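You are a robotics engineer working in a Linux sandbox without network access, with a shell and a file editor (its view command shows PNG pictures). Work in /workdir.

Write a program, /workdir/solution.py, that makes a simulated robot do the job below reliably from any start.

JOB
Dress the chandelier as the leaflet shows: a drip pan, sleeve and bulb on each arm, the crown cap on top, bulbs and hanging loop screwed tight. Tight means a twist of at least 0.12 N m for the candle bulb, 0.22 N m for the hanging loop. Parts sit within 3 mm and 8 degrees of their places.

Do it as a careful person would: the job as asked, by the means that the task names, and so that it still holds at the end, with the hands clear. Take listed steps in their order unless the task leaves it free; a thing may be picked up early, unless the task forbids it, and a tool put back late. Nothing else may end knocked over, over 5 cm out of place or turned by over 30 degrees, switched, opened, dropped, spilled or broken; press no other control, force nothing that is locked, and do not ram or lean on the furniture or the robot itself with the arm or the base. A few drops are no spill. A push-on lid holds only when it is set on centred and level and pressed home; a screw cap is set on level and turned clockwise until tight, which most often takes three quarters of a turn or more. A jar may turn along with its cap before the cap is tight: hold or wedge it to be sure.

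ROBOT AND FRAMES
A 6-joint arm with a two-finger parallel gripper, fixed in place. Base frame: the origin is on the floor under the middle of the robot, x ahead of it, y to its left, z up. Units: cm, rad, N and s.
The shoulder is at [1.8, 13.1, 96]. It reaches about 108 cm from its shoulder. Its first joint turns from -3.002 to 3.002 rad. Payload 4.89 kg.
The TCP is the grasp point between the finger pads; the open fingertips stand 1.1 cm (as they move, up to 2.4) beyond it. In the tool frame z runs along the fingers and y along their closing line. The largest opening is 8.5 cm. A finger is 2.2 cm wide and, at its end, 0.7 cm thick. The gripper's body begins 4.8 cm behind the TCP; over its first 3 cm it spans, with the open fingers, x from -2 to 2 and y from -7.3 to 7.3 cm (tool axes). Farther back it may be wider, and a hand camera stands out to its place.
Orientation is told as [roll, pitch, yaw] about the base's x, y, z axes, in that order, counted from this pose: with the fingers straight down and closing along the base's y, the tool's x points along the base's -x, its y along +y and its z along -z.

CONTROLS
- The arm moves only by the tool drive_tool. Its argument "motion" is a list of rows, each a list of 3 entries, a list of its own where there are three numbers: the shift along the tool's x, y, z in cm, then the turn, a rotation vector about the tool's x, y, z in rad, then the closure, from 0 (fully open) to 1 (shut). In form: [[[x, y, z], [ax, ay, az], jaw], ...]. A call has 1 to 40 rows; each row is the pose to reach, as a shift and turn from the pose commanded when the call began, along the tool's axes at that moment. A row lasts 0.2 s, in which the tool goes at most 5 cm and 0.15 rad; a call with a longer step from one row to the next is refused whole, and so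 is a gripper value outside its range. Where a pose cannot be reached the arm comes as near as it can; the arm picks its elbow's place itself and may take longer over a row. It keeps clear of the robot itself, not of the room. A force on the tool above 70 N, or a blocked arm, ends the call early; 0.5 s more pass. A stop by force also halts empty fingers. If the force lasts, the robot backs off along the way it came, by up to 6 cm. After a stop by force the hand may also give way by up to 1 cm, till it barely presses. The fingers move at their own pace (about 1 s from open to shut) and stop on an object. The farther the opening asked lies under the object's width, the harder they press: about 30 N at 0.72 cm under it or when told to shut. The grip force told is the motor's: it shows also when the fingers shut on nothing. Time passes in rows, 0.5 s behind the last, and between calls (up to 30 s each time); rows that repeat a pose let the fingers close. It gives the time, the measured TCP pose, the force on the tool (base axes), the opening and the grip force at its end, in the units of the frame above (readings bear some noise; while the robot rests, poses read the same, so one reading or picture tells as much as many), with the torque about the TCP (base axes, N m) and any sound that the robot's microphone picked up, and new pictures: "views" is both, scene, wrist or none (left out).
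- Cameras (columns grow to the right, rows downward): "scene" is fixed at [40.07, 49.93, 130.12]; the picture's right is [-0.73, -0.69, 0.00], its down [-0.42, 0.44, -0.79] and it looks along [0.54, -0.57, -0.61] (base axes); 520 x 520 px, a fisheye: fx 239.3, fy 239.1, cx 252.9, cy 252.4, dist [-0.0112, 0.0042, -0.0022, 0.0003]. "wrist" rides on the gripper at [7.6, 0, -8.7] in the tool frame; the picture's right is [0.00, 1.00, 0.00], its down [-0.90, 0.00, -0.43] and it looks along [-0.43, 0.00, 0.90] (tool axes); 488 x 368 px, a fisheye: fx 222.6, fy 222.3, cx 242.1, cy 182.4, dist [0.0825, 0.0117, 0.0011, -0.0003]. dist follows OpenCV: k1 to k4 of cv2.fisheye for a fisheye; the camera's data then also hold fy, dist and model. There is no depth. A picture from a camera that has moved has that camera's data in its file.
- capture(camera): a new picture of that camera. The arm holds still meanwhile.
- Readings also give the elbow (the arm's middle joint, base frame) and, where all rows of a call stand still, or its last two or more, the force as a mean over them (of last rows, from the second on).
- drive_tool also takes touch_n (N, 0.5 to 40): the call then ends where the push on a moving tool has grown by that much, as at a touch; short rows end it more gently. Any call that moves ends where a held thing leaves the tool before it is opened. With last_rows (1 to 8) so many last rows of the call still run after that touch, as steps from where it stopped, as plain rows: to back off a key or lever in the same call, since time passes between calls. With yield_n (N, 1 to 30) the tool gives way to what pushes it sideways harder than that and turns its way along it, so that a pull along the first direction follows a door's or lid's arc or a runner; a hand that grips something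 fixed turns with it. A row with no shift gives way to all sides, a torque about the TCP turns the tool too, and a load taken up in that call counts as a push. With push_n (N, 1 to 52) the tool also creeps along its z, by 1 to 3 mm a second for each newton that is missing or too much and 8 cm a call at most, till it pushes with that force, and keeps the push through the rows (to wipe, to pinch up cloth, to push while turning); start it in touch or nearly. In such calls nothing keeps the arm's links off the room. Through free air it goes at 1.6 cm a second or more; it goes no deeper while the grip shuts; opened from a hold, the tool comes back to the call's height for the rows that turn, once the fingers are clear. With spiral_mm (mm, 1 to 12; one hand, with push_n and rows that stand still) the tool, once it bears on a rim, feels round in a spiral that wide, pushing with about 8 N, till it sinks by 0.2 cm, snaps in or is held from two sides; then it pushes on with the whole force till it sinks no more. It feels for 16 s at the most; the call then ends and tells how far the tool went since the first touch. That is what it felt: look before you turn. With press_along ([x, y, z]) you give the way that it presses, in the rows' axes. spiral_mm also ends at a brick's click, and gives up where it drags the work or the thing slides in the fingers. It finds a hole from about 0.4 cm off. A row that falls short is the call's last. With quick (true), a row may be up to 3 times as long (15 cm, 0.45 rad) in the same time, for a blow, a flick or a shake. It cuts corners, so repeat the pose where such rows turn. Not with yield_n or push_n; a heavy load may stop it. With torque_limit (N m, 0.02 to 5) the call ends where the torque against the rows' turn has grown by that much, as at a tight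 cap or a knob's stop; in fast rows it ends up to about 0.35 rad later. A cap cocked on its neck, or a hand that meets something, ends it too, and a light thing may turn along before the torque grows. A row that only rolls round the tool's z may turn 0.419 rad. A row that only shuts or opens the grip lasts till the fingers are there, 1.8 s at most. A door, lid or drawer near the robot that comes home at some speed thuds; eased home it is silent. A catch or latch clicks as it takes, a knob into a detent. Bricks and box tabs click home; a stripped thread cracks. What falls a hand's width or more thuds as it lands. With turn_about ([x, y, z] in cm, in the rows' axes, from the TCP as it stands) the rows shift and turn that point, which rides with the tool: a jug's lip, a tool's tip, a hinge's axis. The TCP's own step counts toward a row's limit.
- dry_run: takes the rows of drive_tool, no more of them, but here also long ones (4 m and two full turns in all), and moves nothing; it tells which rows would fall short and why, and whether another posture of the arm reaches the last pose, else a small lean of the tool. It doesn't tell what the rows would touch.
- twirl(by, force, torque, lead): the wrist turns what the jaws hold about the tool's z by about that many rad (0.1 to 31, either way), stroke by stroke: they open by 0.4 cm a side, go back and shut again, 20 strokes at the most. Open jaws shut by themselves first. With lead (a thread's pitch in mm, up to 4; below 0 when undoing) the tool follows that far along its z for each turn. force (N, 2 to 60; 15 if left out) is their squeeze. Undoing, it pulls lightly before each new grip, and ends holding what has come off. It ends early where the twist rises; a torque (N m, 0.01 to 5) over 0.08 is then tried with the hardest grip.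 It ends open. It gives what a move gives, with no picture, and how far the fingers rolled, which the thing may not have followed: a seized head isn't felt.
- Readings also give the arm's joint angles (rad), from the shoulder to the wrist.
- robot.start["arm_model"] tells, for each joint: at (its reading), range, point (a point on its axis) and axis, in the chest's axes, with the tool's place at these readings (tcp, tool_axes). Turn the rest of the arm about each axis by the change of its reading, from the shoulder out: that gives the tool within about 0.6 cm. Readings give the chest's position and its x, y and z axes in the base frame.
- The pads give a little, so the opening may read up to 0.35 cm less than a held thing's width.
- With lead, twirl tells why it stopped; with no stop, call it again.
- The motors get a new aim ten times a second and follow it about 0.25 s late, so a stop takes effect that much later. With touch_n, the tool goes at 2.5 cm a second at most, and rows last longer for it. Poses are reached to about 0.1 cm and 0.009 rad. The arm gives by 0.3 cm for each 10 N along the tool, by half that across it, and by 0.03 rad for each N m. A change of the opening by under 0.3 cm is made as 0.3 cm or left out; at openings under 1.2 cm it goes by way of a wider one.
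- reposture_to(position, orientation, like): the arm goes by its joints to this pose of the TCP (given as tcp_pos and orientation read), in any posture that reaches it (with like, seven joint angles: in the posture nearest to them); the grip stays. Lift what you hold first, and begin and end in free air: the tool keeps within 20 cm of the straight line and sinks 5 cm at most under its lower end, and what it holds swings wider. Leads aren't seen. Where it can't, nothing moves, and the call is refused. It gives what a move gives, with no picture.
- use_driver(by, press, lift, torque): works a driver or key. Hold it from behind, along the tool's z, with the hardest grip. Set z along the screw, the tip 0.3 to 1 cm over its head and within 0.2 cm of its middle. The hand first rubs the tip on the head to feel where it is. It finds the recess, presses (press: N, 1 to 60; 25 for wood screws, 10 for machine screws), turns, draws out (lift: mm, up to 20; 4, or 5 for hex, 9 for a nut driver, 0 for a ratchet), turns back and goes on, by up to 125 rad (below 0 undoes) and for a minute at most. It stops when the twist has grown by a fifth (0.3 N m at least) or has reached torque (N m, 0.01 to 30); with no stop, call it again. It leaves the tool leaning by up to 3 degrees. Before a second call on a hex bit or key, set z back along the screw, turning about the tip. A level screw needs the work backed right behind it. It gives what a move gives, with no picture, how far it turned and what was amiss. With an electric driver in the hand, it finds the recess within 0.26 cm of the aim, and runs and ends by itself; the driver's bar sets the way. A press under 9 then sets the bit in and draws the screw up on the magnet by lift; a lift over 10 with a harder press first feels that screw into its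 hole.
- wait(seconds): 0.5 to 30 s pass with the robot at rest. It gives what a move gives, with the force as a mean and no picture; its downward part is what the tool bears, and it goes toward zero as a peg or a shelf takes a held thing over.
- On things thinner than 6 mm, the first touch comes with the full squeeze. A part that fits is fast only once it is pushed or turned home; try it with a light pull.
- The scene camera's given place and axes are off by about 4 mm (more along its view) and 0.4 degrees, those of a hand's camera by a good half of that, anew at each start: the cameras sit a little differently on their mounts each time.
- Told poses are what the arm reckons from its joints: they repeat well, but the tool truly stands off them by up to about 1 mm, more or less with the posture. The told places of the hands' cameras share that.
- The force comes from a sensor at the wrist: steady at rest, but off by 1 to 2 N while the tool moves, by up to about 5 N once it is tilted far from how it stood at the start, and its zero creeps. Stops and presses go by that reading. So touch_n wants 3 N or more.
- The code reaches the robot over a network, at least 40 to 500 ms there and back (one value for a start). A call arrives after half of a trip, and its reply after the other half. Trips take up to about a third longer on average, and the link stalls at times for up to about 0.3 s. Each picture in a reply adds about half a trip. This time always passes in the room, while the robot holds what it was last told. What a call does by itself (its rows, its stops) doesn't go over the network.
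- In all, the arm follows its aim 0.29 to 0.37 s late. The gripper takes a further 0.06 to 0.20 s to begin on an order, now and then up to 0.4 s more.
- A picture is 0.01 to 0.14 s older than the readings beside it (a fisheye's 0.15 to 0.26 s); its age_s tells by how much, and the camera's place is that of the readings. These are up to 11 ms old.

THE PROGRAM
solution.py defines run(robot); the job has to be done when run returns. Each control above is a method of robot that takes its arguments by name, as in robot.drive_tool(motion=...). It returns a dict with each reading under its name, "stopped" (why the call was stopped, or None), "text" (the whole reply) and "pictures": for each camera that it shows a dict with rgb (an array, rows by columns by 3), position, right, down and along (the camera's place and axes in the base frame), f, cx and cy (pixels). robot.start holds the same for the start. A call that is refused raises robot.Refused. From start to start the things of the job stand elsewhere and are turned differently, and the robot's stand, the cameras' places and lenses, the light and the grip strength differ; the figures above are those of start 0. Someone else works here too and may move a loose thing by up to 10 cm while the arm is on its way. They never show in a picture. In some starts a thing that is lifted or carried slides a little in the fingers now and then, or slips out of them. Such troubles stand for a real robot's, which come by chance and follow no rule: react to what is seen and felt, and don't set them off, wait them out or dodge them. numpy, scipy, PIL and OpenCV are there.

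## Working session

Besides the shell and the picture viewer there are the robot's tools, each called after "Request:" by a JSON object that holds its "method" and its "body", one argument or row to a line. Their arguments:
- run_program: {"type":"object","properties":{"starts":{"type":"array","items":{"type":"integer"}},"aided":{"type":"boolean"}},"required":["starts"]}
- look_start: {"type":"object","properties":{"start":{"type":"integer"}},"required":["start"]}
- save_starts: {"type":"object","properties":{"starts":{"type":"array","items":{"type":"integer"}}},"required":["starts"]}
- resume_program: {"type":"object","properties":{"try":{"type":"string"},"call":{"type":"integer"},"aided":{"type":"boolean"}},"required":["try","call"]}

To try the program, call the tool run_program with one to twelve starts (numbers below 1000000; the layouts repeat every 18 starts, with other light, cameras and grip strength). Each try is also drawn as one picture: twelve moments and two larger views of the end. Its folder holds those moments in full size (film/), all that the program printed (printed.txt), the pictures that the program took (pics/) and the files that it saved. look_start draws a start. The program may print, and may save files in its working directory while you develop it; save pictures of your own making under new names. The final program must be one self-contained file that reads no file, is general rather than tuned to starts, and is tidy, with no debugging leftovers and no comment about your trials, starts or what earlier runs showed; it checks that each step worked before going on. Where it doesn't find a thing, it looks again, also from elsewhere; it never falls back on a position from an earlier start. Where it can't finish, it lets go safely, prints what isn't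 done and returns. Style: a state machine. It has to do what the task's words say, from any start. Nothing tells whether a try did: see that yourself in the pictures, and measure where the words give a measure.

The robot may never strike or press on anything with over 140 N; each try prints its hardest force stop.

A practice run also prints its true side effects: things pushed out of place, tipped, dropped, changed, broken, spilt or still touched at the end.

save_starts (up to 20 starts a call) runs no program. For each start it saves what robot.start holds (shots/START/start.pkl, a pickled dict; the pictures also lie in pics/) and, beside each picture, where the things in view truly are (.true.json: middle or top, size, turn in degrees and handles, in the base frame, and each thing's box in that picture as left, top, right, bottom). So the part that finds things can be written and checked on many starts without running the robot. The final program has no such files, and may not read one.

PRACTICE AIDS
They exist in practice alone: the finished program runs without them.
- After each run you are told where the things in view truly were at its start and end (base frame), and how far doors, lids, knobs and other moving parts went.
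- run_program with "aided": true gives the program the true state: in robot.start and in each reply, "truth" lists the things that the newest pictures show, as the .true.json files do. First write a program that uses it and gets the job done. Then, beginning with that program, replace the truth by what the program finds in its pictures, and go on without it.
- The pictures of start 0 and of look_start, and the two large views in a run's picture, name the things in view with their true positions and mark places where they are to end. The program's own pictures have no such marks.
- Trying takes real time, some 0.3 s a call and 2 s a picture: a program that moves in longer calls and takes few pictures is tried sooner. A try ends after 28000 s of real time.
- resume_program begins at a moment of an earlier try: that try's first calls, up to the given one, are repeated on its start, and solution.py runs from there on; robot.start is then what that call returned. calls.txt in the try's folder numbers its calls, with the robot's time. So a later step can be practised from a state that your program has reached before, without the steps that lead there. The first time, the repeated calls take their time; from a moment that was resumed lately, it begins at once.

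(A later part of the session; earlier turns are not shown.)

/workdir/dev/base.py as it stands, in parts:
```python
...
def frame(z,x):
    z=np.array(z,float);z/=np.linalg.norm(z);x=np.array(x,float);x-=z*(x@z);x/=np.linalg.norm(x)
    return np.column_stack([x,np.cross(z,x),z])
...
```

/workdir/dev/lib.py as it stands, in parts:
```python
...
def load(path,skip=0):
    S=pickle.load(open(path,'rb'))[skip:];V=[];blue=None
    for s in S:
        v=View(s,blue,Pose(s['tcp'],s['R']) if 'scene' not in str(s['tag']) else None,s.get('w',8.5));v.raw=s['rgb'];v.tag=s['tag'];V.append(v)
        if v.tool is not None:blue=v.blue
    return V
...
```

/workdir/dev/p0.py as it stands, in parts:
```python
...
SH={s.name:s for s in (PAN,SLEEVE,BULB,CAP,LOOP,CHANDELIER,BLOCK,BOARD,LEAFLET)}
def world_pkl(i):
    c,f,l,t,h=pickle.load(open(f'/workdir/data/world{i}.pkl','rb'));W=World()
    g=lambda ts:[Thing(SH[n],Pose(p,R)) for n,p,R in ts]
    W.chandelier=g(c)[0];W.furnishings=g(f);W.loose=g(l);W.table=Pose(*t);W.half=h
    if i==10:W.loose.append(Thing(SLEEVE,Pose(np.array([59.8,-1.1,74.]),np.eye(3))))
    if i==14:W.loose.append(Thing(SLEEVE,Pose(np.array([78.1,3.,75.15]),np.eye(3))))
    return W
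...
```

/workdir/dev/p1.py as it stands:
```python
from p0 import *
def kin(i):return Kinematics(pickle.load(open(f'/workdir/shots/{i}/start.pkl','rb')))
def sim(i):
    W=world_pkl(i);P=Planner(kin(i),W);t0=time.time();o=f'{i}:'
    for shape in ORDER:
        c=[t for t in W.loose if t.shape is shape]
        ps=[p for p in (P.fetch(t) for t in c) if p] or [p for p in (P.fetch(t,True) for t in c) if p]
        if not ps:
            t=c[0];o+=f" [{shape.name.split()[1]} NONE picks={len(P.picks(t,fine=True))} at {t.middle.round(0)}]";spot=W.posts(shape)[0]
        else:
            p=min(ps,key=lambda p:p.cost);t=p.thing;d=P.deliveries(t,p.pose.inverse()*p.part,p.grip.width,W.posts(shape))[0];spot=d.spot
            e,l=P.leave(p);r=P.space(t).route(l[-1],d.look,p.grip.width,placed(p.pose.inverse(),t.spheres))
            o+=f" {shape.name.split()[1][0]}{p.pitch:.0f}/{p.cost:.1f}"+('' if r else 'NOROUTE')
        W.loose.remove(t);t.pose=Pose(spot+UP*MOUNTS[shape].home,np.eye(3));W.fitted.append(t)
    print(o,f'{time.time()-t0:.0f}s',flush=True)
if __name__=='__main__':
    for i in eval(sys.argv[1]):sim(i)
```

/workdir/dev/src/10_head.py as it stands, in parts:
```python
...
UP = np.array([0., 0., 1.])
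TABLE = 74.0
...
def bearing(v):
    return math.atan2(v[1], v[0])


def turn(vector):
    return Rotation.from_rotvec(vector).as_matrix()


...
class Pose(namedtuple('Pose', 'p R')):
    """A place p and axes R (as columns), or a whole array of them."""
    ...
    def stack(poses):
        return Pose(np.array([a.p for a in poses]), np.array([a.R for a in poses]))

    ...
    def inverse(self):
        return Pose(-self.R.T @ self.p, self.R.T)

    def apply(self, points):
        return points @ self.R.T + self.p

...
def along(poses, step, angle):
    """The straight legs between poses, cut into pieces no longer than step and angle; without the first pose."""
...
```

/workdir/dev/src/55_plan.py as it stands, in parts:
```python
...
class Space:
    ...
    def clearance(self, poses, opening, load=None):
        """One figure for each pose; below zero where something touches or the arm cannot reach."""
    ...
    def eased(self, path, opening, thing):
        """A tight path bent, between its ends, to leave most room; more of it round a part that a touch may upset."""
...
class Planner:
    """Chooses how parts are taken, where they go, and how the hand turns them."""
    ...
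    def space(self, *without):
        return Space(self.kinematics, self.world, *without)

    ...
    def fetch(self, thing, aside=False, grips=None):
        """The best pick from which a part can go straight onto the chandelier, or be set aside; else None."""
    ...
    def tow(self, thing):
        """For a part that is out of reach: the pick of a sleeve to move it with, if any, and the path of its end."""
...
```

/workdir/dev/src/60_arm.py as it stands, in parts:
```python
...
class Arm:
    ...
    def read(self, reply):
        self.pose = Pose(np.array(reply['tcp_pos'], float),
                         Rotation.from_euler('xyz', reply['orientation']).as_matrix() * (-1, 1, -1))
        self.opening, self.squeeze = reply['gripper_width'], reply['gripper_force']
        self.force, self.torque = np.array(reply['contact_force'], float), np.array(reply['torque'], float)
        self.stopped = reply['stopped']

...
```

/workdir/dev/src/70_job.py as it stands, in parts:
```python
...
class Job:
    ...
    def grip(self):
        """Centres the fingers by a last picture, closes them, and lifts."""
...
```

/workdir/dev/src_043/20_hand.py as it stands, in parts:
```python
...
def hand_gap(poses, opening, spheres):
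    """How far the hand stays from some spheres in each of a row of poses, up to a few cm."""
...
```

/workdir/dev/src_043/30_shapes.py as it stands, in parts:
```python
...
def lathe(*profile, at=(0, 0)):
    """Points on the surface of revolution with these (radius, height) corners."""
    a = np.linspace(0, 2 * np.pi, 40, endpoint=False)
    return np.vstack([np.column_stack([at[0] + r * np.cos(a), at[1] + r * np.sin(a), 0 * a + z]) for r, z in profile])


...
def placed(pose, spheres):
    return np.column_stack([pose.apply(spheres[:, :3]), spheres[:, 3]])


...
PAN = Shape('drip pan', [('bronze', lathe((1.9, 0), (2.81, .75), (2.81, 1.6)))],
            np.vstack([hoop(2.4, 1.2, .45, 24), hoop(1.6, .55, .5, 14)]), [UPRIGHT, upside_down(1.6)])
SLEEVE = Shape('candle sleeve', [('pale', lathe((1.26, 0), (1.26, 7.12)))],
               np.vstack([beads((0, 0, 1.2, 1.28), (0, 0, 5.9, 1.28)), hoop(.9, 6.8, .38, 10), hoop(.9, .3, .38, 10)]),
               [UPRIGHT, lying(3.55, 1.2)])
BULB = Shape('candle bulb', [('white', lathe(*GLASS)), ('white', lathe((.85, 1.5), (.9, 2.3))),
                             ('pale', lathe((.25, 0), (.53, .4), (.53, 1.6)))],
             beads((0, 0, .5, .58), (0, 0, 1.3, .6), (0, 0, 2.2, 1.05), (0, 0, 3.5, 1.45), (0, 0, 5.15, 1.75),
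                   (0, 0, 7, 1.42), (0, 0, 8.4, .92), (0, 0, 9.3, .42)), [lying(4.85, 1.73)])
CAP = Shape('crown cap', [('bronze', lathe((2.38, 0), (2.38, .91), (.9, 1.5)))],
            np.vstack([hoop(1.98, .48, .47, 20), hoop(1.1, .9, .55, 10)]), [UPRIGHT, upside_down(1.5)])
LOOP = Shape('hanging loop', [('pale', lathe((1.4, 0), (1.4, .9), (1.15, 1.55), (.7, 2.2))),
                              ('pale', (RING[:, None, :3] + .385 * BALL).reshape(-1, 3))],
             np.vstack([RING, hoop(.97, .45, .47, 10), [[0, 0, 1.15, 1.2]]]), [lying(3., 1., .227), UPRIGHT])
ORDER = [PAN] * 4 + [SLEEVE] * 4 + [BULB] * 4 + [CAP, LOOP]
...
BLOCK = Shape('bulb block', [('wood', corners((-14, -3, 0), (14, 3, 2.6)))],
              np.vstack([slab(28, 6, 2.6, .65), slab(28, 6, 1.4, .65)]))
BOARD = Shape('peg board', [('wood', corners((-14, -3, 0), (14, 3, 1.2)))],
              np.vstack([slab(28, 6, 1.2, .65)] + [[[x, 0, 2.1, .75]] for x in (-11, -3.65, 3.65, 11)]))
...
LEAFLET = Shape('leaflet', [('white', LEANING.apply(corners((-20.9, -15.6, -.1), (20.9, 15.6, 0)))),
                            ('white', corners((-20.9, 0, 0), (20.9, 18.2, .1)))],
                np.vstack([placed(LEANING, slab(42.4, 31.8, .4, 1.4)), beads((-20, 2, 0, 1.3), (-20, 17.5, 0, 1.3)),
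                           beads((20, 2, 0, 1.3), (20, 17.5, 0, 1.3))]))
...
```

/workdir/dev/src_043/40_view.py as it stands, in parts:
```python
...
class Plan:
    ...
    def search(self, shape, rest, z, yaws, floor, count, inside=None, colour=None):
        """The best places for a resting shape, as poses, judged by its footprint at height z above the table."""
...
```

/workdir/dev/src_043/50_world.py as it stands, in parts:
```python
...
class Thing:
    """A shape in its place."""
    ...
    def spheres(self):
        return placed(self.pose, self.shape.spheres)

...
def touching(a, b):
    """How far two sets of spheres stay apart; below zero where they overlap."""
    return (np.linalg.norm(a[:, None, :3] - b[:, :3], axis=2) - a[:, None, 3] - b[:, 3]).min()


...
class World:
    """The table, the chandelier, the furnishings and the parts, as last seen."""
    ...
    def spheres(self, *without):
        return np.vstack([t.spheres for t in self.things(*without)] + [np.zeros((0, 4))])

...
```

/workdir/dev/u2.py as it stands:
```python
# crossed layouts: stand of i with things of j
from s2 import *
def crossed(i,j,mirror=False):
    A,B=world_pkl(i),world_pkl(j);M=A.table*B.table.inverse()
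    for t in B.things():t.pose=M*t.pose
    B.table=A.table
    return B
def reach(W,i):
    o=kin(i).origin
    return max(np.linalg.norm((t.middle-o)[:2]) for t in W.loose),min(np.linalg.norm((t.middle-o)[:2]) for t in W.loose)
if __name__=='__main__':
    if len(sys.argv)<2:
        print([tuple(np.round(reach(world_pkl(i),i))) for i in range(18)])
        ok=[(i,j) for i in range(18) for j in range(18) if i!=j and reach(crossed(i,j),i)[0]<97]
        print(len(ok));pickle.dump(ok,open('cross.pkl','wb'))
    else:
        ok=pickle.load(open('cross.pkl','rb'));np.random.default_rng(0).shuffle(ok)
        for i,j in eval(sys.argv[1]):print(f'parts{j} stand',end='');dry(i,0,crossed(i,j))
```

```bash
cd /workdir/dev; cat > u3.py <<'E'
from p1 import *
for sh in (PAN,SLEEVE,BULB,CAP,LOOP):
    P=[]
    for i in range(18):
        W=world_pkl(i);T=W.table.inverse();c=W.chandelier.pose.p
        for t in W.loose:
            if t.shape is sh:P.append([*T.apply(t.middle)[:2],np.linalg.norm((t.middle-c)[:2]),touching(t.spheres,W.chandelier.spheres[W.chandelier.spheres[:,2]>74.8]),t.lowest-74,i])
    P=np.array(P);print(sh.name,len(P),P.min(0)[:3].round(),P.max(0)[:3].round(),'r<16',(P[:,2]<16).mean().round(2),'r<11',(P[:,2]<11).mean().round(2))
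    print(P[P[:,2]<10.5].round(1))
E
python3 u3.py; grep -c . x1.txt x2.txt; grep -v "fitted 14" x1.txt x2.txt; grep TOW x1.txt x2.txt
```

```text
drip pan 72 [-53. -33.  11.] [45. 11. 55.] r<16 0.17 r<11 0.0
[]
candle sleeve 72 [-48. -34.   6.] [10.  6. 48.] r<16 0.31 r<11 0.12
[[ -2.7  -1.6  10.1   3.2  -0.1   4. ]
 [ -9.9  -7.9  10.4   2.8  -0.1   5. ]
 [  8.1 -10.3   8.3   3.4  -0.1   8. ]
 [  2.4 -20.2   9.    2.5  -0.1  11. ]
 [ -1.2  -5.4   5.9   1.7   0.7  14. ]
 [ -8.2 -14.8   8.7   1.4  -0.1  14. ]
 [  0.9 -21.5  10.1   4.6  -0.1  16. ]]
candle bulb 72 [-10. -33.   9.] [43. 12. 45.] r<16 0.28 r<11 0.1
[[  1.8  -2.9   8.8   1.5   0.    3. ]
 [ -9.5 -12.    9.5   2.9   0.    5. ]
 [ -9.2  -8.8   9.4   0.2  -0.   11. ]
 [ -4.6 -20.    9.8   1.1   0.   14. ]]
crown cap 18 [ -0. -28.   9.] [46. 13. 49.] r<16 0.33 r<11 0.11
[[  8.6 -14.2   9.3   2.7   0.    3. ]
 [  9.   -9.5   9.4   3.4   0.    6. ]]
hanging loop 18 [ -0. -28.   9.] [44. 14. 44.] r<16 0.39 r<11 0.11
[[-0.3 -2.6  8.7  3.8  0.   8. ]]
x1.txt:16
x2.txt:24
```

```bash
cd /workdir/dev; pkill -f u2.py; cat > u4.py <<'E'
# random single parts near the chandelier
from p1 import *
def case(seed):
    r=np.random.default_rng(seed);i=int(r.integers(18));W=world_pkl(i);K=kin(i)
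    sh,rest=[(PAN,0),(SLEEVE,0),(SLEEVE,1),(BULB,0),(CAP,0),(LOOP,0)][r.choice(6,p=[.2,.22,.06,.28,.1,.14])]
    c=W.chandelier.pose.p;fixed=np.vstack([t.spheres for t in W.furnishings+[W.chandelier]])
    while True:
        p=c+np.append(r.uniform(-19,19,2),0);p[2]=TABLE
        t=Thing(sh,Pose(p,turn(UP*r.uniform(0,6.283)))*sh.rests[rest])
        if np.linalg.norm((t.middle-c)[:2])<19 and touching(t.spheres,fixed)>.05 and np.linalg.norm((t.middle-K.origin)[:2])<98:break
    W.loose=[x for x in W.loose if touching(x.spheres,t.spheres)>6 and np.linalg.norm((x.middle-c)[:2])>17]+[t]
    return i,W,K,t,rest
if __name__=='__main__':
  for seed in eval(sys.argv[1]):
    i,W,K,t,rest=case(seed);P=Planner(K,W);t0=time.time()
    p=P.fetch(t,True);o='NONE'
    if p:o=f'{p.cost:.1f} h{p.grip.frame.p[2]:.1f} w{p.grip.width} firm{int(p.grip.firm)} clear {P.space(t).clearance(p.pose,p.opening):.2f}'
    else:o+=' tow' if P.tow(t)[0] else ' STUCK'
    d=W.table.R.T@(t.middle-W.chandelier.pose.p)
    print(seed,'L',i,t.shape.name.split()[1],rest,d[:2].round(1),'yaw',round(math.degrees(bearing(W.table.R.T@t.pose.R[:,2]))),'reach',round(np.linalg.norm((t.middle-K.origin)[:2])),o,f'{time.time()-t0:.0f}s',flush=True)
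E
export OMP_NUM_THREADS=1 OPENBLAS_NUM_THREADS=1; (timeout 3000 python3 u4.py "range(0,400,2)" > y1.txt 2>&1 &); (timeout 3000 python3 u4.py "range(1,400,2)" > y2.txt 2>&1 &) ; sleep 570; cat y1.txt y2.txt | wc -l; cat y1.txt y2.txt | awk '$0~/NONE/ || $0~/ [5-9]\.[0-9] h/ || $0~/ [1-9][0-9]\.[0-9] h/'
```

```text
400
220 L 14 pan 0 [-3.3  9.9] yaw 0 reach 92 NONE STUCK 77s
282 L 13 pan 0 [-8.   8.5] yaw 0 reach 79 8.3 h1.3 w5.55 firm1 clear 0.11 5s
338 L 9 loop 0 [0.5 9.7] yaw -173 reach 77 5.1 h3.9 w1.45 firm0 clear 0.74 15s
342 L 14 sleeve 1 [-5.1 12.5] yaw 99 reach 94 NONE STUCK 22s
390 L 11 loop 0 [-0.   8.9] yaw 159 reach 66 5.3 h3.9 w1.45 firm0 clear 0.82 13s
73 L 14 sleeve 0 [-8.5 13. ] yaw 0 reach 94 10.4 h6.0 w2.5 firm1 clear 0.15 5s
105 L 5 loop 0 [-11.  -10.7] yaw -172 reach 47 5.4 h3.9 w1.45 firm0 clear 0.46 11s
171 L 14 bulb 0 [-3.8 14.9] yaw 172 reach 97 NONE tow 13s
281 L 9 loop 0 [-6.7 -7.9] yaw 174 reach 60 7.5 h0.3 w2.8 firm0 clear 0.17 14s
363 L 1 loop 0 [ 9.3 10.1] yaw 109 reach 73 5.4 h0.3 w2.8 firm0 clear 0.77 12s
381 L 14 loop 0 [-3.6 14.8] yaw 33 reach 97 NONE tow 15s
```

```bash
cd /workdir/dev; cat > u5.py <<'E'
import glob,re,collections
R=collections.defaultdict(list)
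for f in sorted(glob.glob('/workdir/runs/0[2-9][0-9]_*/log.txt')):
    run=f.split('/')[3]
    if int(run[:3])<24 or int(run[:3]) in (27,28,34,36,39,40):continue
    L=open(f).read().split('\n');cur=None
    for k,l in enumerate(L):
        m=re.match(r'\s+pick aside=(\w+) cost ([\d.]+) h ([\d.]+) w ([\d.]+) pitch (-?\d+) open ([\d.]+)',l)
        if m:
            name=re.search(r'(pan|sleeve|bulb|cap|loop)',L[k-1]).group(1);cur=[run,name,*m.groups()]
        elif cur and l.startswith('!! MISHAP'):R[(cur[1],cur[4],cur[5])].append((cur,l[10:90]));cur=None
        elif cur and re.match('== (set_down|insert)',l):R[(cur[1],cur[4],cur[5])].append((cur,'ok'));cur=None
        elif cur and re.match('== (choose|study)',l):cur=None
for k,v in sorted(R.items()):
    print(k,len(v),'bad',sum(o!='ok' for c,o in v))
    for c,o in v:
        if o!='ok' or (k[0]=='bulb' and k[1]!='5.15'):print('     ',c[0],c[2:],o)
E
python3 u5.py
```

```text
('bulb', '0.3', '1.3') 47 bad 9
      025_start18 ['True', '1.2', '0.3', '1.3', '90', '3.1'] ok
      025_start18 ['True', '4.0', '0.3', '1.3', '97', '2.0'] ok
      025_start20 ['True', '1.3', '0.3', '1.3', '100', '3.1'] ok
      025_start30 ['True', '1.2', '0.3', '1.3', '90', '3.1'] grip Mishap('the fingers missed the candle bulb')
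      025_start30 ['True', '1.2', '0.3', '1.3', '90', '3.1'] ok
      025_start31 ['True', '1.2', '0.3', '1.3', '90', '3.1'] grip Mishap('stopped in row 10: the held thing left the tool; the commanded pose
      025_start32 ['True', '6.8', '0.3', '1.3', '61', '2.0'] ok
      025_start33 ['True', '4.1', '0.3', '1.3', '114', '2.0'] ok
      026_start48 ['True', '1.2', '0.3', '1.3', '90', '3.1'] ok
      026_start50 ['True', '6.9', '0.3', '1.3', '93', '2.0'] ok
      026_start51 ['True', '4.1', '0.3', '1.3', '112', '2.0'] ok
      030_start72 ['True', '1.2', '0.3', '1.3', '90', '3.1'] ok
      030_start72 ['True', '4.6', '0.3', '1.3', '94', '2.0'] ok
      030_start77 ['True', '1.7', '0.3', '1.3', '80', '2.4'] grip Mishap('stopped in row 13: the held thing left the tool; the commanded pose
      030_start84 ['True', '1.2', '0.3', '1.3', '90', '3.1'] ok
      030_start86 ['True', '5.7', '0.3', '1.3', '61', '2.4'] ok
      030_start87 ['True', '4.6', '0.3', '1.3', '111', '2.0'] ok
      030_start89 ['True', '5.1', '0.3', '1.3', '90', '2.0'] approach Mishap('the fingers touched something on the way to the candle bulb')
      030_start89 ['True', '7.1', '0.3', '1.3', '90', '2.0'] approach Mishap('the fingers touched something on the way to the candle bulb')
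      030_start89 ['True', '8.4', '0.3', '1.3', '-100', '2.0'] ok
      031_start73 ['True', '1.7', '0.3', '1.3', '80', '2.4'] ok
      031_start74 ['True', '1.3', '0.3', '1.3', '100', '3.1'] ok
      031_start80 ['True', '2.1', '0.3', '1.3', '100', '3.1'] ok
      031_start85 ['True', '1.2', '0.3', '1.3', '90', '3.1'] ok
      038_start122 ['True', '6.3', '0.3', '1.3', '90', '3.1'] ok
      038_start14 ['True', '6.3', '0.3', '1.3', '91', '3.1'] ok
      038_start32 ['True', '6.3', '0.3', '1.3', '60', '2.0'] ok
      038_start50 ['True', '6.5', '0.3', '1.3', '91', '3.1'] ok
      041_start122 ['True', '5.7', '0.3', '1.3', '61', '2.4'] ok
      041_start14 ['True', '1.3', '0.3', '1.3', '80', '3.1'] ok
      041_start14 ['True', '9.5', '0.3', '1.3', '94', '2.0'] approach Mishap('the fingers touched something on the way to the candle bulb')
      041_start32 ['True', '5.7', '0.3', '1.3', '61', '2.4'] ok
      041_start50 ['True', '1.3', '0.3', '1.3', '80', '3.1'] ok
      041_start50 ['True', '6.3', '0.3', '1.3', '90', '3.1'] grip Mishap('the fingers missed the candle bulb')
      041_start86 ['True', '6.5', '0.3', '1.3', '91', '3.1'] ok
      043_start12 ['True', '1.2', '0.3', '1.3', '90', '3.1'] ok
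      043_start12 ['True', '1.2', '0.3', '1.3', '90', '3.1'] ok
      043_start122 ['True', '5.9', '0.3', '1.3', '60', '2.4'] ok
      043_start14 ['True', '5.7', '0.3', '1.3', '61', '2.4'] ok
      043_start140 ['True', '5.7', '0.3', '1.3', '61', '2.4'] ok
      043_start140 ['True', '4.9', '0.3', '1.3', '70', '2.4'] carry Mishap('stopped in row 12: the held thing left the tool; the commanded pos
      043_start140 ['True', '5.0', '0.3', '1.3', '70', '2.4'] approach Mishap('the candle bulb is no longer where it was')
      043_start15 ['True', '4.2', '0.3', '1.3', '112', '2.0'] ok
      043_start32 ['True', '5.8', '0.3', '1.3', '62', '2.4'] ok
      043_start50 ['True', '5.7', '0.3', '1.3', '61', '2.4'] ok
      043_start68 ['True', '5.7', '0.3', '1.3', '61', '2.4'] ok
      043_start86 ['True', '5.8', '0.3', '1.3', '61', '2.4'] ok
('bulb', '0.7', '1.3') 6 bad 3
      024_start0 ['True', '1.2', '0.7', '1.3', '100', '3.1'] approach Mishap('the candle bulb is no longer where it was')
      024_start0 ['True', '5.5', '0.7', '1.3', '103', '2.4'] grip Mishap('stopped in row 19: the held thing left the tool; the commanded pose
      024_start17 ['True', '9.7', '0.7', '1.3', '-120', '2.0'] ok
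      024_start5 ['True', '2.8', '0.7', '1.3', '90', '3.1'] ok
      024_start8 ['True', '1.5', '0.7', '1.3', '120', '3.1'] grip Mishap('the fingers missed the candle bulb')
      024_start8 ['True', '2.6', '0.7', '1.3', '92', '3.1'] ok
('bulb', '3.2', '3.3') 5 bad 0
      026_start42 ['True', '7.7', '3.2', '3.3', '94', '5.1'] ok
      026_start50 ['True', '1.3', '3.2', '3.3', '90', '4.4'] ok
      026_start51 ['True', '1.2', '3.2', '3.3', '90', '5.1'] ok
      030_start87 ['True', '1.2', '3.2', '3.3', '90', '5.1'] ok
      043_start15 ['True', '1.2', '3.2', '3.3', '90', '5.1'] ok
('bulb', '5.15', '3.45') 212 bad 5
      024_start0 ['False', '1.8', '5.15', '3.45', '80', '5.2'] carry Mishap('stopped in row 5: the held thing left the tool; the commanded pose
      024_start10 ['False', '2.9', '5.15', '3.45', '90', '5.2'] align Mishap('the arm fell short')
      024_start10 ['False', '0.4', '5.15', '3.45', '50', '5.2'] approach Mishap('the candle bulb is no longer where it was')
      026_start48 ['True', '1.0', '5.15', '3.45', '110', '5.2'] approach Mishap('the candle bulb is no longer where it was')
      026_start50 ['False', '0.4', '5.15', '3.45', '50', '5.2'] approach Mishap('the candle bulb is no longer where it was')
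('bulb', '7.2', '3.3') 25 bad 6
      024_start6 ['True', '4.9', '7.2', '3.3', '106', '4.0'] ok
      025_start32 ['True', '4.8', '7.2', '3.3', '40', '5.1'] ok
      026_start42 ['True', '5.2', '7.2', '3.3', '116', '4.0'] grip Mishap('stopped in row 2: the held thing left the tool; the commanded pose 
      026_start42 ['True', '7.1', '7.2', '3.3', '109', '4.0'] grip Mishap('stopped in row 4: the held thing left the tool; the commanded pose 
      026_start50 ['True', '4.7', '7.2', '3.3', '40', '5.1'] ok
      030_start77 ['True', '1.9', '7.2', '3.3', '100', '5.1'] ok
      030_start78 ['True', '5.4', '7.2', '3.3', '110', '4.0'] carry Mishap('stopped in row 15: the held thing left the tool; the commanded pos
      030_start86 ['True', '4.5', '7.2', '3.3', '39', '5.1'] ok
      038_start122 ['True', '4.4', '7.2', '3.3', '40', '5.1'] ok
      038_start14 ['True', '4.4', '7.2', '3.3', '40', '5.1'] ok
      038_start32 ['True', '4.5', '7.2', '3.3', '40', '5.1'] ok
      038_start50 ['True', '4.5', '7.2', '3.3', '39', '5.1'] ok
      041_start122 ['True', '4.4', '7.2', '3.3', '39', '5.1'] ok
      041_start32 ['True', '4.5', '7.2', '3.3', '39', '5.1'] ok
      041_start50 ['True', '4.4', '7.2', '3.3', '40', '5.1'] ok
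      041_start68 ['True', '4.5', '7.2', '3.3', '39', '5.1'] carry Mishap('stopped in row 16: the held thing left the tool; the commanded pos
      041_start86 ['True', '4.4', '7.2', '3.3', '39', '5.1'] ok
      043_start122 ['True', '4.4', '7.2', '3.3', '40', '5.1'] ok
      043_start14 ['True', '4.5', '7.2', '3.3', '39', '5.1'] ok
      043_start140 ['True', '4.4', '7.2', '3.3', '40', '5.1'] grip Mishap('stopped in row 2: the held thing left the tool; the commanded pose 
      043_start32 ['True', '4.6', '7.2', '3.3', '41', '5.1'] ok
      043_start50 ['True', '4.4', '7.2', '3.3', '39', '5.1'] ok
      043_start68 ['True', '4.4', '7.2', '3.3', '39', '5.1'] grip Mishap('stopped in row 14: the held thing left the tool; the commanded pose
      043_start68 ['True', '3.7', '7.2', '3.3', '-50', '5.1'] ok
      043_start86 ['True', '4.5', '7.2', '3.3', '40', '5.1'] ok
('cap', '0.7', '4.7') 50 bad 3
      024_start0 ['False', '0.8', '0.7', '4.7', '0', '6.5'] carry Mishap('stopped in row 9: the held thing left the tool; the commanded pose
      024_start5 ['False', '0.8', '0.7', '4.7', '0', '6.5'] approach Mishap('the crown cap is no longer where it was')
      031_start88 ['False', '0.8', '0.7', '4.7', '0', '6.5'] grip Mishap('the crown cap is no longer where it was')
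('cap', '0.9', '4.7') 1 bad 0
('loop', '0.3', '2.8') 3 bad 1
      030_start87 ['True', '8.1', '0.3', '2.8', '143', '4.6'] grip Mishap('stopped in row 8: the held thing left the tool; the commanded pose 
('loop', '0.7', '2.6') 70 bad 6
      024_start16 ['False', '0.9', '0.7', '2.6', '60', '4.4'] grip Mishap("stopped in row 4: the force on the tool changed by as much as was a
      024_start16 ['False', '1.3', '0.7', '2.6', '70', '4.4'] approach Mishap('the hanging loop is no longer where it was')
      025_start24 ['True', '9.4', '0.7', '2.6', '98', '4.4'] carry Mishap('there is no way with the hanging loop')
      025_start33 ['True', '3.7', '0.7', '2.6', '126', '3.7'] carry Mishap('there is no way with the hanging loop')
      043_start15 ['False', '1.7', '0.7', '2.6', '80', '4.4'] grip Mishap('stopped in row 9: the held thing left the tool; the commanded pose 
      043_start15 ['False', '3.7', '0.7', '2.6', '80', '4.4'] carry Mishap('stopped in row 5: the held thing left the tool; the commanded pose
('loop', '3.9', '1.45') 4 bad 3
      024_start8 ['True', '4.9', '3.9', '1.45', '-17', '2.1'] grip Mishap('stopped in row 5: the held thing left the tool; the commanded pose 
      026_start51 ['True', '5.2', '3.9', '1.45', '15', '2.1'] grip Mishap('stopped in row 7: the held thing left the tool; the commanded pose 
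      026_start51 ['True', '8.0', '3.9', '1.45', '-20', '2.1'] grip Mishap('the fingers missed the hanging loop')
('loop', '3.9', '4.15') 6 bad 2
      025_start33 ['True', '4.8', '3.9', '4.15', '-14', '5.2'] grip Mishap("stopped in row 5: the force on the tool changed by as much as was a
      026_start51 ['True', '4.5', '3.9', '4.15', '-20', '6.0'] grip Mishap('stopped in row 5: the held thing left the tool; the commanded pose 
('pan', '1.3', '5.55') 206 bad 12
      024_start17 ['False', '0.6', '1.3', '5.55', '0', '7.3'] grip Mishap('stopped in row 10: the held thing left the tool; the commanded pose
      025_start31 ['False', '0.6', '1.3', '5.55', '0', '7.3'] carry Mishap('stopped in row 13: the held thing left the tool; the commanded pos
      026_start42 ['False', '1.2', '1.3', '5.55', '10', '7.3'] approach Mishap('the drip pan is no longer where it was')
      026_start47 ['False', '0.6', '1.3', '5.55', '0', '7.3'] grip Mishap('the fingers missed the drip pan')
      030_start77 ['False', '0.6', '1.3', '5.55', '0', '7.3'] carry Mishap('stopped in row 14: the held thing left the tool; the commanded pos
      030_start86 ['False', '1.6', '1.3', '5.55', '-20', '7.3'] carry Mishap('there is no way with the drip pan')
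      030_start86 ['False', '1.6', '1.3', '5.55', '-20', '7.3'] carry Mishap('there is no way with the drip pan')
      030_start87 ['False', '1.6', '1.3', '5.55', '10', '7.3'] grip Mishap('stopped in row 6: the held thing left the tool; the commanded pose 
      031_start76 ['False', '1.2', '1.3', '5.55', '0', '6.7'] grip Mishap('the drip pan is no longer where it was')
      031_start80 ['False', '0.6', '1.3', '5.55', '0', '7.3'] grip Mishap('the drip pan is no longer where it was')
      043_start12 ['False', '1.7', '1.3', '5.55', '20', '7.3'] carry Mishap('stopped in row 13: the held thing left the tool; the commanded pos
      043_start140 ['False', '0.6', '1.3', '5.55', '0', '7.3'] grip Mishap('stopped in row 7: the held thing left the tool; the commanded pose 
('sleeve', '4.4', '2.5') 57 bad 1
      031_start82 ['False', '0.9', '4.4', '2.5', '50', '4.3'] grip Mishap('stopped in row 12: the held thing left the tool; the commanded pose
('sleeve', '6.0', '2.5') 156 bad 13
      025_start32 ['True', '8.6', '6.0', '2.5', '-2', '3.6'] approach Mishap('no way leads to the candle sleeve')
      025_start32 ['True', '10.4', '6.0', '2.5', '-5', '3.2'] approach Mishap('no way leads to the candle sleeve')
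      025_start32 ['True', '12.0', '6.0', '2.5', '-5', '3.2'] approach Mishap('no way leads to the candle sleeve')
      025_start32 ['True', '14.6', '6.0', '2.5', '-1', '3.6'] approach Mishap('no way leads to the candle sleeve')
      025_start32 ['True', '15.9', '6.0', '2.5', '-5', '3.2'] approach Mishap('no way leads to the candle sleeve')
      025_start32 ['True', '18.0', '6.0', '2.5', '-5', '3.2'] approach Mishap('no way leads to the candle sleeve')
      025_start32 ['True', '19.7', '6.0', '2.5', '-4', '3.2'] approach Mishap('no way leads to the candle sleeve')
      025_start32 ['True', '21.6', '6.0', '2.5', '-1', '3.6'] carry Mishap('there is no way with the candle sleeve')
      030_start89 ['False', '0.2', '6.0', '2.5', '10', '4.3'] grip Mishap('stopped in row 11: the held thing left the tool; the commanded pose
      030_start89 ['False', '0.2', '6.0', '2.5', '10', '4.3'] approach Mishap('stopped in row 33: the force on the tool passed its limit at 82
      038_start122 ['True', '6.8', '6.0', '2.5', '-3', '3.2'] approach Mishap('the fingers touched something on the way to the candle sleeve')
      043_start50 ['True', '7.2', '6.0', '2.5', '-2', '3.2'] approach Mishap('the fingers touched something on the way to the candle sleeve')
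      043_start68 ['True', '7.5', '6.0', '2.5', '-2', '3.2'] approach Mishap('the fingers touched something on the way to the candle sleeve')
('sleeve', '6.9', '2.5') 20 bad 0
```

```bash
cd /workdir/dev; cat > u6.py <<'E'
import glob,re,collections,numpy as np
R=collections.defaultdict(list)
for f in sorted(glob.glob('/workdir/runs/0[3-9][0-9]_*/log.txt')):
    run=f.split('/')[3];L=open(f).read().split('\n')
    for k,l in enumerate(L):
        if l.startswith('== grip') and 'near pic' in L[k+1]:
            m=re.search(r'near pic\d+ (.*) match ([\d.]+) seen ([\d.]+) at \[(.*?)\] moved \[(.*?)\] \[(.*?)\]',L[k+1])
            at=np.array(m.group(4).split(),float)
            p=[x for x in L[max(0,k-14):k] if 'near pic' in x]
            if not p:continue
            m0=re.search(r'at \[(.*?)\] moved',p[-1]);d=at-np.array(m0.group(1).split(),float)
            if float(m.group(2))>.5 and float(m.group(3))>.25:R[m.group(1)].append(np.linalg.norm(d))
            else:R[m.group(1)+' unseen'].append(np.linalg.norm(d))
            if np.linalg.norm(at[:2]-(92.4,-19.1))<.6:print(run,d.round(2),m.group(2),m.group(3),L[k-1][:120],'\n    ',L[k+2][:130])
for k,v in R.items():print(k,len(v),np.percentile(v,[50,90,97,100]).round(2))
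E
python3 u6.py; grep -A12 "at \[ 92.4" ../runs/043_start50/log.txt | head -30 | cut -c1-220
```

```text
030_start86 [-0.02  0.01 -0.02] 0.91 0.38    #83 n28 touch_ [ 92.71 -19.7   82.07] e [-0.1  -0.03  0.01] [-4 -3  1] F [ 0.  -0.2  0. ] T [0.06 0.   0.03] w 3.25 0 
        #85 n2 touch_ [ 92.79 -19.6   82.07] e [0.01 0.05 0.03] [-2 -1  1] F [ 0.1 -0.2  0.2] T [0.05 0.02 0.02] w 3.25 0.1 
038_start14 [ 0.23 -0.01 -0.01] 0.65 0.39    #131 n31 touch_ [ 92.72 -19.42  82.01] e [-0.03  0.01 -0.  ] [0 1 2] F [ 0.5 -0.7 -0.4] T [0.09 0.06 0.  ] w 3.19 0.1 
        #133 n4 touch_ [ 93.02 -19.39  82.  ] e [ 0.01  0.04 -0.01] [ 5 -4  2] F [ 0.4 -0.5 -0.1] T [ 0.07  0.06 -0.01] w 3.19 0.1 
038_start32 [ 0.01  0.08 -0.02] 0.92 0.46    #78 n25 touch_ [ 92.88 -19.61  82.75] e [ 0.    0.05 -0.01] [-3 -1 -3] F [ 0.3 -0.7  0. ] T [ 0.11  0.03 -0.03] w 3.2 
        #80 n3 [ 92.92 -19.6   82.82] e [0.04 0.06 0.06] [-3 -1 -3] F [ 0.6 -0.8  0. ] T [ 0.13  0.08 -0.03] w 2.43 20.8 
038_start50 [ 0.2  -0.02  0.  ] 0.39 0.71    #114 n25 touch_ [ 93.02 -19.65  82.61] e [-0.01  0.04  0.  ] [-3  1 -1] F [ 0.1 -0.6 -0.4] T [ 0.1   0.03 -0.01] w 3. 
        #116 n3 [ 93.03 -19.65  82.66] e [-0.    0.04  0.05] [-2 -1 -1] F [ 0.4 -0.2 -0.5] T [0.05 0.07 0.  ] w 2.43 16.6 
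041_start122 [-0.02  0.04 -0.02] 0.93 0.57    cpu 5 
        #84 n3 [ 92.93 -19.62  82.2 ] e [0.05 0.02 0.  ] [3 2 2] F [ 0.1  0.3 -0.1] T [-0.04  0.    0.01] w 2.43 20.6 
041_start86 [-0.05  0.04 -0.03] 0.92 0.46    cpu 5 
        #88 n3 touch_ [ 92.78 -19.77  82.01] e [-0.02 -0.02 -0.04] [-2  5  0] F [0.2 0.2 0. ] T [0.01 0.04 0.03] w 3.17 0.1 
043_start122 [-0.01  0.   -0.02] 0.93 0.58    cpu 4 
        #50 n3 [ 92.87 -19.56  82.51] e [-0.01 -0.01  0.01] [ 1 -1  5] F [-0.4  0.5  0.3] T [-0.07 -0.06  0.02] w 2.43 21.7 
043_start14 [-0.09  0.01 -0.05] 0.93 0.56    cpu 3 
        #111 n3 [ 92.89 -19.58  82.32] e [-0.05  0.04  0.02] [ 0  3 -5] F [ 0.1 -0.4 -0.1] T [0.03 0.   0.01] w 2.39 18.7 
043_start140 [ 0.02 -0.01 -0.01] 0.93 0.53    cpu 3 
        #76 n3 [ 92.92 -19.69  82.19] e [-0.02 -0.02  0.04] [ 3  2 -6] F [-0.1 -0.1 -0.1] T [ 0.02 -0.02 -0.02] w 2.44 16.4 
043_start32 [0.03 0.02 0.  ] 0.90 0.31    cpu 4 
        #64 n3 touch_ [ 92.73 -19.44  82.2 ] e [0.02 0.01 0.04] [ 3 -3 -1] F [0.1 0.5 0.1] T [-0.07 -0.01  0.  ] w 3.24 0.0 
043_start86 [-0.04  0.04 -0.02] 0.92 0.42    cpu 3 
        #73 n3 [ 92.8  -19.78  82.28] e [-0.08  0.    0.04] [ 0 -1 -7] F [0.2 0.4 0.8] T [-0.03  0.03  0.02] w 2.39 17.3 
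candle bulb 161 [0.03 0.09 0.17 0.32]
candle bulb unseen 10 [0.14 0.29 0.53 0.64]
drip pan 119 [0.04 0.07 0.08 0.12]
candle sleeve 125 [0.04 0.12 0.23 0.28]
crown cap 28 [0.03 0.06 0.07 0.09]
hanging loop 54 [0.06 0.13 0.27 0.44]
drip pan unseen 2 [0.33 0.35 0.36 0.36]
crown cap unseen 1 [0.07 0.07 0.07 0.07]
candle sleeve unseen 1 [0.2 0.2 0.2 0.2]
   pick aside=True cost 7.2 h 6.0 w 2.5 pitch -2 open 3.2 at [ 92.41 -19.01  78.4 ]
   #91 n3 [ 74.63 -67.53  83.98] e [-0.09 -0.03 -0.01] [1 0 2] F [ 0.5 -0.3 -1.7] T [-0.07 -0.06 -0.05] w 3.24 0.0 
   #92 n15 [ 74.68 -67.5  105.96] e [ 0.05  0.03 -0.02] [0 0 0] F [ 0.1 -0.3 -1.8] T [-0.09 -0.09 -0.03] w 3.24 0.0 
   #93 n39 [ 97.3  -41.24  95.98] e [ 0.14 -0.02 -0.12] [ 0  5 -1] F [-0.4 -0.7 -1.6] T [ 0.02 -0.15  0.02] w 3.24 0.1 
   #94 n20 [103.47 -25.02  90.92] e [ 0.15 -0.1  -0.13] [-7  3  0] F [ 0.   0.2 -1.3] T [-0.06 -0.06 -0.05] w 3.24 0.0 
   #95 n10 [ 98.57 -18.12  84.99] e [ 0.2  -0.07 -0.06] [-2 -1 -4] F [ 1.   0.1 -0.8] T [-0.01  0.14 -0.02] w 3.24 0.0 
   near pic29 candle sleeve match 0.94 seen 1.00 at [ 92.5  -19.05  78.28] moved [ 0.08 -0.05 -0.12] [-0.2  0.1 -0. ] T[92.4, -19.0, 78.3] -27.0 0 d=[-0.1   0.05  0.02]
   #97 n33 touch_ [ 93.22 -19.66  84.06] e [ 0.24 -0.05  1.62] [-24 -33   8] F [ 0.  -0.2  1.9] T [ 0.07  0.11 -0.03] w 3.24 0.1 row 28: the force on the tool changed by as much a
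!! MISHAP approach Mishap('the fingers touched something on the way to the candle sleeve')
== recover call 97 clock 382.3 candle sleeve fitted 0 
   #98 n18 touch_ [ 98.67 -18.77  86.33] e [ 0.07 -0.08 -0.04] [11 18 -4] F [ 0.1 -0.2 -1. ] T [ 0.01  0.01 -0.01] w 3.24 0.1 
== survey call 98 clock 387.2 candle sleeve fitted 0 
   #99 n3 [ 98.67 -18.77  86.33] e [ 0.07 -0.08 -0.04] [11 18 -4] F [ 0.   0.  -0.9] T [-0.02 -0.01 -0.02] w 8.48 0.2 
```

```bash
cd /workdir/dev; cat > u7.py <<'E'
from p1 import *
def recworld(run,pic):
    r=pickle.load(open(f'/workdir/runs/{run}/rec.pkl','rb'))[pic-1];W=World()
    T=[Thing(SH[n],Pose(*p)) for n,p in r['things']]
    W.chandelier=T[0];W.furnishings=[t for t in T if t.shape in (BLOCK,BOARD,LEAFLET)];W.loose=[t for t in T if t.shape in ORDER]
    W.table=Pose(*r['table'][0]);W.half=r['table'][1];return W,r
dense=np.column_stack([lathe(*[(1.26,z) for z in np.linspace(0,7.12,30)]),np.zeros(1200)])
if __name__=='__main__':
  for run,pic in (('043_start50',29),('043_start68',21)):
    for seed in eval(sys.argv[1]):
        W,r=recworld(run,pic);K=kin(14);W.chance=np.random.default_rng(seed);P=Planner(K,W)
        t=min(W.loose,key=lambda t:np.linalg.norm(t.middle-(92.4,-19,78.3)));t0=time.time()
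        p=P.fetch(t,True)
        if not p:print(run,seed,'none');continue
        S=P.space(t);way=S.eased([p.pose]+p.empty,p.opening,t);Q=Pose.stack([p.pose]+along(way,.1,.01))
        a,b=hand_gap(Q,p.opening,placed(t.pose,dense)),S.clearance(Q,p.opening);c=hand_gap(Q,p.opening,S.spheres)
        print(run,seed,f'cost {p.cost:.1f} open {p.opening:.1f} part {a.min():.2f} rest {b.min():.2f} hand {c.min():.2f}','z',p.pose.R[:,2],f'{time.time()-t0:.0f}s')
        if seed==0:
            for i in range(0,min(len(a),70),3):
                s=S.spheres[np.argmin([hand_gap(Q.at([i]),p.opening,s[None])[0] if np.linalg.norm(s[:3]-Q.p[i])<15 else 9 for s in S.spheres])]
                print('   ',Q.p[i],'%.2f %.2f %.2f'%(a[i],b[i],c[i]),'rim in tool',Q.at(i).inverse().apply(t.pose.apply(UP*7.12)),'obstacle in tool',Q.at(i).inverse().apply(s[:3]),s[3].round(2),'z',(s[2]-74).round(1))
E
python3 u7.py "range(2)"
```

```text
043_start50 0 cost 7.1 open 3.2 part 0.17 rest -0.06 hand -0.06 z [-0.108 -0.008 -0.994] 14s
    [ 92.883 -19.603  82.499] 0.24 0.19 0.20 rim in tool [ 0.706 -0.111  0.57 ] obstacle in tool [-2.481 -4.845 -8.024] 0.45 z 16.9
    [ 92.915 -19.725  82.741] 0.27 0.12 0.12 rim in tool [ 0.825 -0.081  0.805] obstacle in tool [-2.452 -4.745 -8.21 ] 0.45 z 17.3
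    [ 92.952 -19.814  82.97 ] 0.28 0.07 0.07 rim in tool [ 0.924 -0.068  1.027] obstacle in tool [-2.326 -4.808 -9.123] 0.45 z 18.4
    [ 92.997 -19.876  83.196] 0.28 0.09 0.09 rim in tool [ 1.009 -0.066  1.243] obstacle in tool [-2.295 -4.847 -9.197] 0.45 z 18.8
    [ 93.049 -19.919  83.407] 0.29 0.13 0.18 rim in tool [ 1.09  -0.061  1.441] obstacle in tool [-2.562 -4.683 -7.027] 0.45 z 16.9
    [ 93.084 -19.983  83.593] 0.27 0.14 0.14 rim in tool [ 1.189 -0.026  1.609] obstacle in tool [ 2.465 -7.01  -9.11 ] 0.9 z 19.4
    [ 93.137 -20.095  83.768] 0.30 0.08 0.08 rim in tool [ 1.34  -0.005  1.762] obstacle in tool [ 2.398 -7.046 -8.073] 0.9 z 18.6
    [ 93.253 -20.23   83.86 ] 0.34 0.07 0.07 rim in tool [ 1.53  -0.071  1.84 ] obstacle in tool [ 2.341 -7.175 -7.973] 0.9 z 18.6
    [ 93.374 -20.377  83.96 ] 0.33 0.08 0.08 rim in tool [ 1.731 -0.151  1.921] obstacle in tool [ 2.31  -7.26  -7.905] 0.9 z 18.6
    [ 93.534 -20.517  84.041] 0.32 0.05 0.05 rim in tool [ 1.945 -0.285  1.976] obstacle in tool [-2.499 -4.146 -1.643] 0.45 z 12.3
    [ 93.359 -20.467  84.096] 0.39 0.03 0.03 rim in tool [ 1.824 -0.132  2.037] obstacle in tool [ 2.3   -7.161 -9.575] 0.9 z 20.2
    [ 93.189 -20.419  84.164] 0.42 0.01 0.01 rim in tool [1.704 0.017 2.111] obstacle in tool [ -1.726  -5.179 -10.262] 0.45 z 20.9
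    [ 93.24  -20.243  84.268] 0.36 -0.02 -0.02 rim in tool [ 1.575 -0.073  2.228] obstacle in tool [ -1.78   -5.239 -10.178] 0.45 z 20.9
    [ 93.321 -20.096  84.39 ] 0.23 -0.02 -0.02 rim in tool [ 1.492 -0.195  2.358] obstacle in tool [ -1.832  -5.287 -10.087] 0.45 z 20.9
    [ 93.438 -19.972  84.519] 0.18 -0.03 -0.02 rim in tool [ 1.452 -0.358  2.489] obstacle in tool [ 2.332 -6.807 -9.432] 0.9 z 20.2
    [ 93.592 -19.849  84.647] 0.29 -0.06 -0.06 rim in tool [ 1.436 -0.556  2.617] obstacle in tool [ 2.289 -6.878 -9.374] 0.9 z 20.2
    [ 93.806 -19.783  84.681] 0.30 -0.05 -0.05 rim in tool [ 1.49  -0.797  2.644] obstacle in tool [ 2.272 -7.017 -9.405] 0.9 z 20.2
    [ 94.028 -19.704  84.714] 0.32 -0.02 -0.02 rim in tool [ 1.538 -1.045  2.667] obstacle in tool [ -1.798  -5.831 -10.148] 0.45 z 21.2
    [ 94.254 -19.61   84.747] 0.35 0.00 0.00 rim in tool [ 1.58  -1.301  2.687] obstacle in tool [ -1.839  -6.013 -10.133] 0.45 z 21.2
    [ 94.48  -19.501  84.781] 0.39 0.05 0.05 rim in tool [ 1.615 -1.563  2.704] obstacle in tool [ -1.894  -6.198 -10.121] 0.45 z 21.2
    [ 94.693 -19.376  84.82 ] 0.42 0.10 0.10 rim in tool [ 1.637 -1.831  2.715] obstacle in tool [  0.905  -6.91  -10.847] 0.85 z 21.6
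    [ 94.928 -19.229  84.872] 0.44 0.17 0.17 rim in tool [ 1.658 -2.135  2.726] obstacle in tool [  0.772  -7.046 -10.888] 0.85 z 21.6
    [ 95.138 -19.115  84.929] 0.46 0.21 0.21 rim in tool [ 1.687 -2.391  2.751] obstacle in tool [  1.296  -6.749 -10.964] 0.85 z 21.6
    [ 95.36  -19.061  84.989] 0.50 0.15 0.15 rim in tool [ 1.748 -2.596  2.818] obstacle in tool [  1.269  -7.077 -10.855] 0.85 z 21.6
043_start50 1 cost 6.7 open 3.2 part 0.16 rest -0.05 hand -0.05 z [-0.112 -0.009 -0.994] 14s
043_start68 0 cost 7.7 open 3.2 part 0.19 rest -0.04 hand -0.04 z [-0.107 -0.019 -0.994] 14s
    [ 92.944 -19.875  82.424] 0.23 0.18 0.18 rim in tool [ 0.776 -0.115  0.522] obstacle in tool [-2.516 -4.761 -7.64 ] 0.45 z 16.5
    [ 92.912 -19.792  82.67 ] 0.25 0.16 0.19 rim in tool [ 0.677 -0.096  0.768] obstacle in tool [-2.517 -4.775 -7.835] 0.45 z 16.9
    [ 92.878 -19.713  82.913] 0.27 0.14 0.15 rim in tool [ 0.578 -0.078  1.01 ] obstacle in tool [ 2.505 -6.338 -4.902] 0.9 z 14.5
    [ 92.844 -19.648  83.148] 0.29 0.09 0.09 rim in tool [ 0.487 -0.06   1.243] obstacle in tool [ 2.377 -6.139 -3.074] 0.9 z 12.9
    [ 92.813 -19.605  83.368] 0.30 0.05 0.05 rim in tool [ 0.413 -0.038  1.462] obstacle in tool [ 2.32  -6.102 -2.87 ] 0.9 z 12.9
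    [ 92.895 -19.721  83.627] 0.31 0.08 0.08 rim in tool [ 0.561 -0.037  1.723] obstacle in tool [-2.288 -4.84  -8.833] 0.45 z 18.8
    [ 92.977 -19.851  83.877] 0.32 0.08 0.08 rim in tool [ 0.744 -0.019  1.964] obstacle in tool [ -1.724  -5.286 -10.358] 0.45 z 20.7
    [ 92.972 -19.928  83.904] 0.31 0.11 0.11 rim in tool [ 0.843 -0.003  1.976] obstacle in tool [ 2.46  -6.323 -4.851] 0.9 z 15.3
    [ 92.991 -19.946  84.104] 0.32 0.04 0.04 rim in tool [ 0.876 -0.023  2.172] obstacle in tool [ 2.386 -6.694 -9.576] 0.9 z 20.2
    [ 93.08  -19.941  84.313] 0.24 -0.00 -0.00 rim in tool [ 0.914 -0.113  2.383] obstacle in tool [ 2.349 -6.702 -9.421] 0.9 z 20.2
    [ 93.263 -19.919  84.465] 0.20 -0.03 -0.03 rim in tool [ 0.98 -0.31  2.54] obstacle in tool [ -1.802  -5.17  -10.13 ] 0.45 z 20.9
    [ 93.496 -19.869  84.567] 0.28 -0.04 -0.04 rim in tool [ 1.038 -0.577  2.643] obstacle in tool [ -1.815  -5.253 -10.08 ] 0.45 z 20.9
    [ 93.74  -19.803  84.656] 0.34 -0.04 -0.04 rim in tool [ 1.084 -0.867  2.725] obstacle in tool [ -1.833  -5.337 -10.057] 0.45 z 20.9
    [ 93.991 -19.724  84.75 ] 0.40 -0.03 -0.03 rim in tool [ 1.123 -1.178  2.801] obstacle in tool [ 2.268 -7.08  -9.391] 0.9 z 20.2
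    [ 94.284 -19.676  84.776] 0.41 0.01 0.01 rim in tool [ 1.214 -1.512  2.797] obstacle in tool [ 2.251 -7.221 -9.497] 0.9 z 20.2
    [ 94.55  -19.636  84.806] 0.42 0.05 0.05 rim in tool [ 1.307 -1.81   2.789] obstacle in tool [ 2.201 -7.372 -9.583] 0.9 z 20.2
    [ 94.795 -19.601  84.84 ] 0.43 0.11 0.11 rim in tool [ 1.396 -2.079  2.783] obstacle in tool [ 2.124 -7.536 -9.647] 0.9 z 20.2
    [ 95.025 -19.568  84.877] 0.45 0.19 0.19 rim in tool [ 1.48  -2.327  2.779] obstacle in tool [ 2.022 -7.717 -9.689] 0.9 z 20.2
    [ 95.249 -19.525  84.912] 0.46 0.27 0.27 rim in tool [ 1.543 -2.571  2.779] obstacle in tool [ -2.011  -6.237 -10.345] 0.45 z 21.2
    [ 95.474 -19.473  84.943] 0.45 0.31 0.31 rim in tool [ 1.589 -2.818  2.777] obstacle in tool [ -2.068  -6.417 -10.337] 0.45 z 21.2
    [ 95.7   -19.416  84.97 ] 0.45 0.32 0.32 rim in tool [ 1.623 -3.063  2.777] obstacle in tool [ -2.079  -6.607 -10.339] 0.45 z 21.2
    [ 95.924 -19.36   84.992] 0.47 0.29 0.29 rim in tool [ 1.651 -3.299  2.781] obstacle in tool [ -2.035  -6.81  -10.349] 0.45 z 21.2
    [ 96.204 -19.301  85.018] 0.50 0.26 0.26 rim in tool [ 1.704 -3.57   2.805] obstacle in tool [ -2.088  -7.039 -10.058] 0.45 z 20.9
    [ 96.444 -19.245  85.028] 0.57 0.33 0.33 rim in tool [ 1.755 -3.788  2.828] obstacle in tool [ -1.973  -7.349 -10.029] 0.45 z 20.9
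043_start68 1 cost 7.7 open 3.2 part 0.16 rest -0.07 hand -0.07 z [-0.107 -0.017 -0.994] 13s
```

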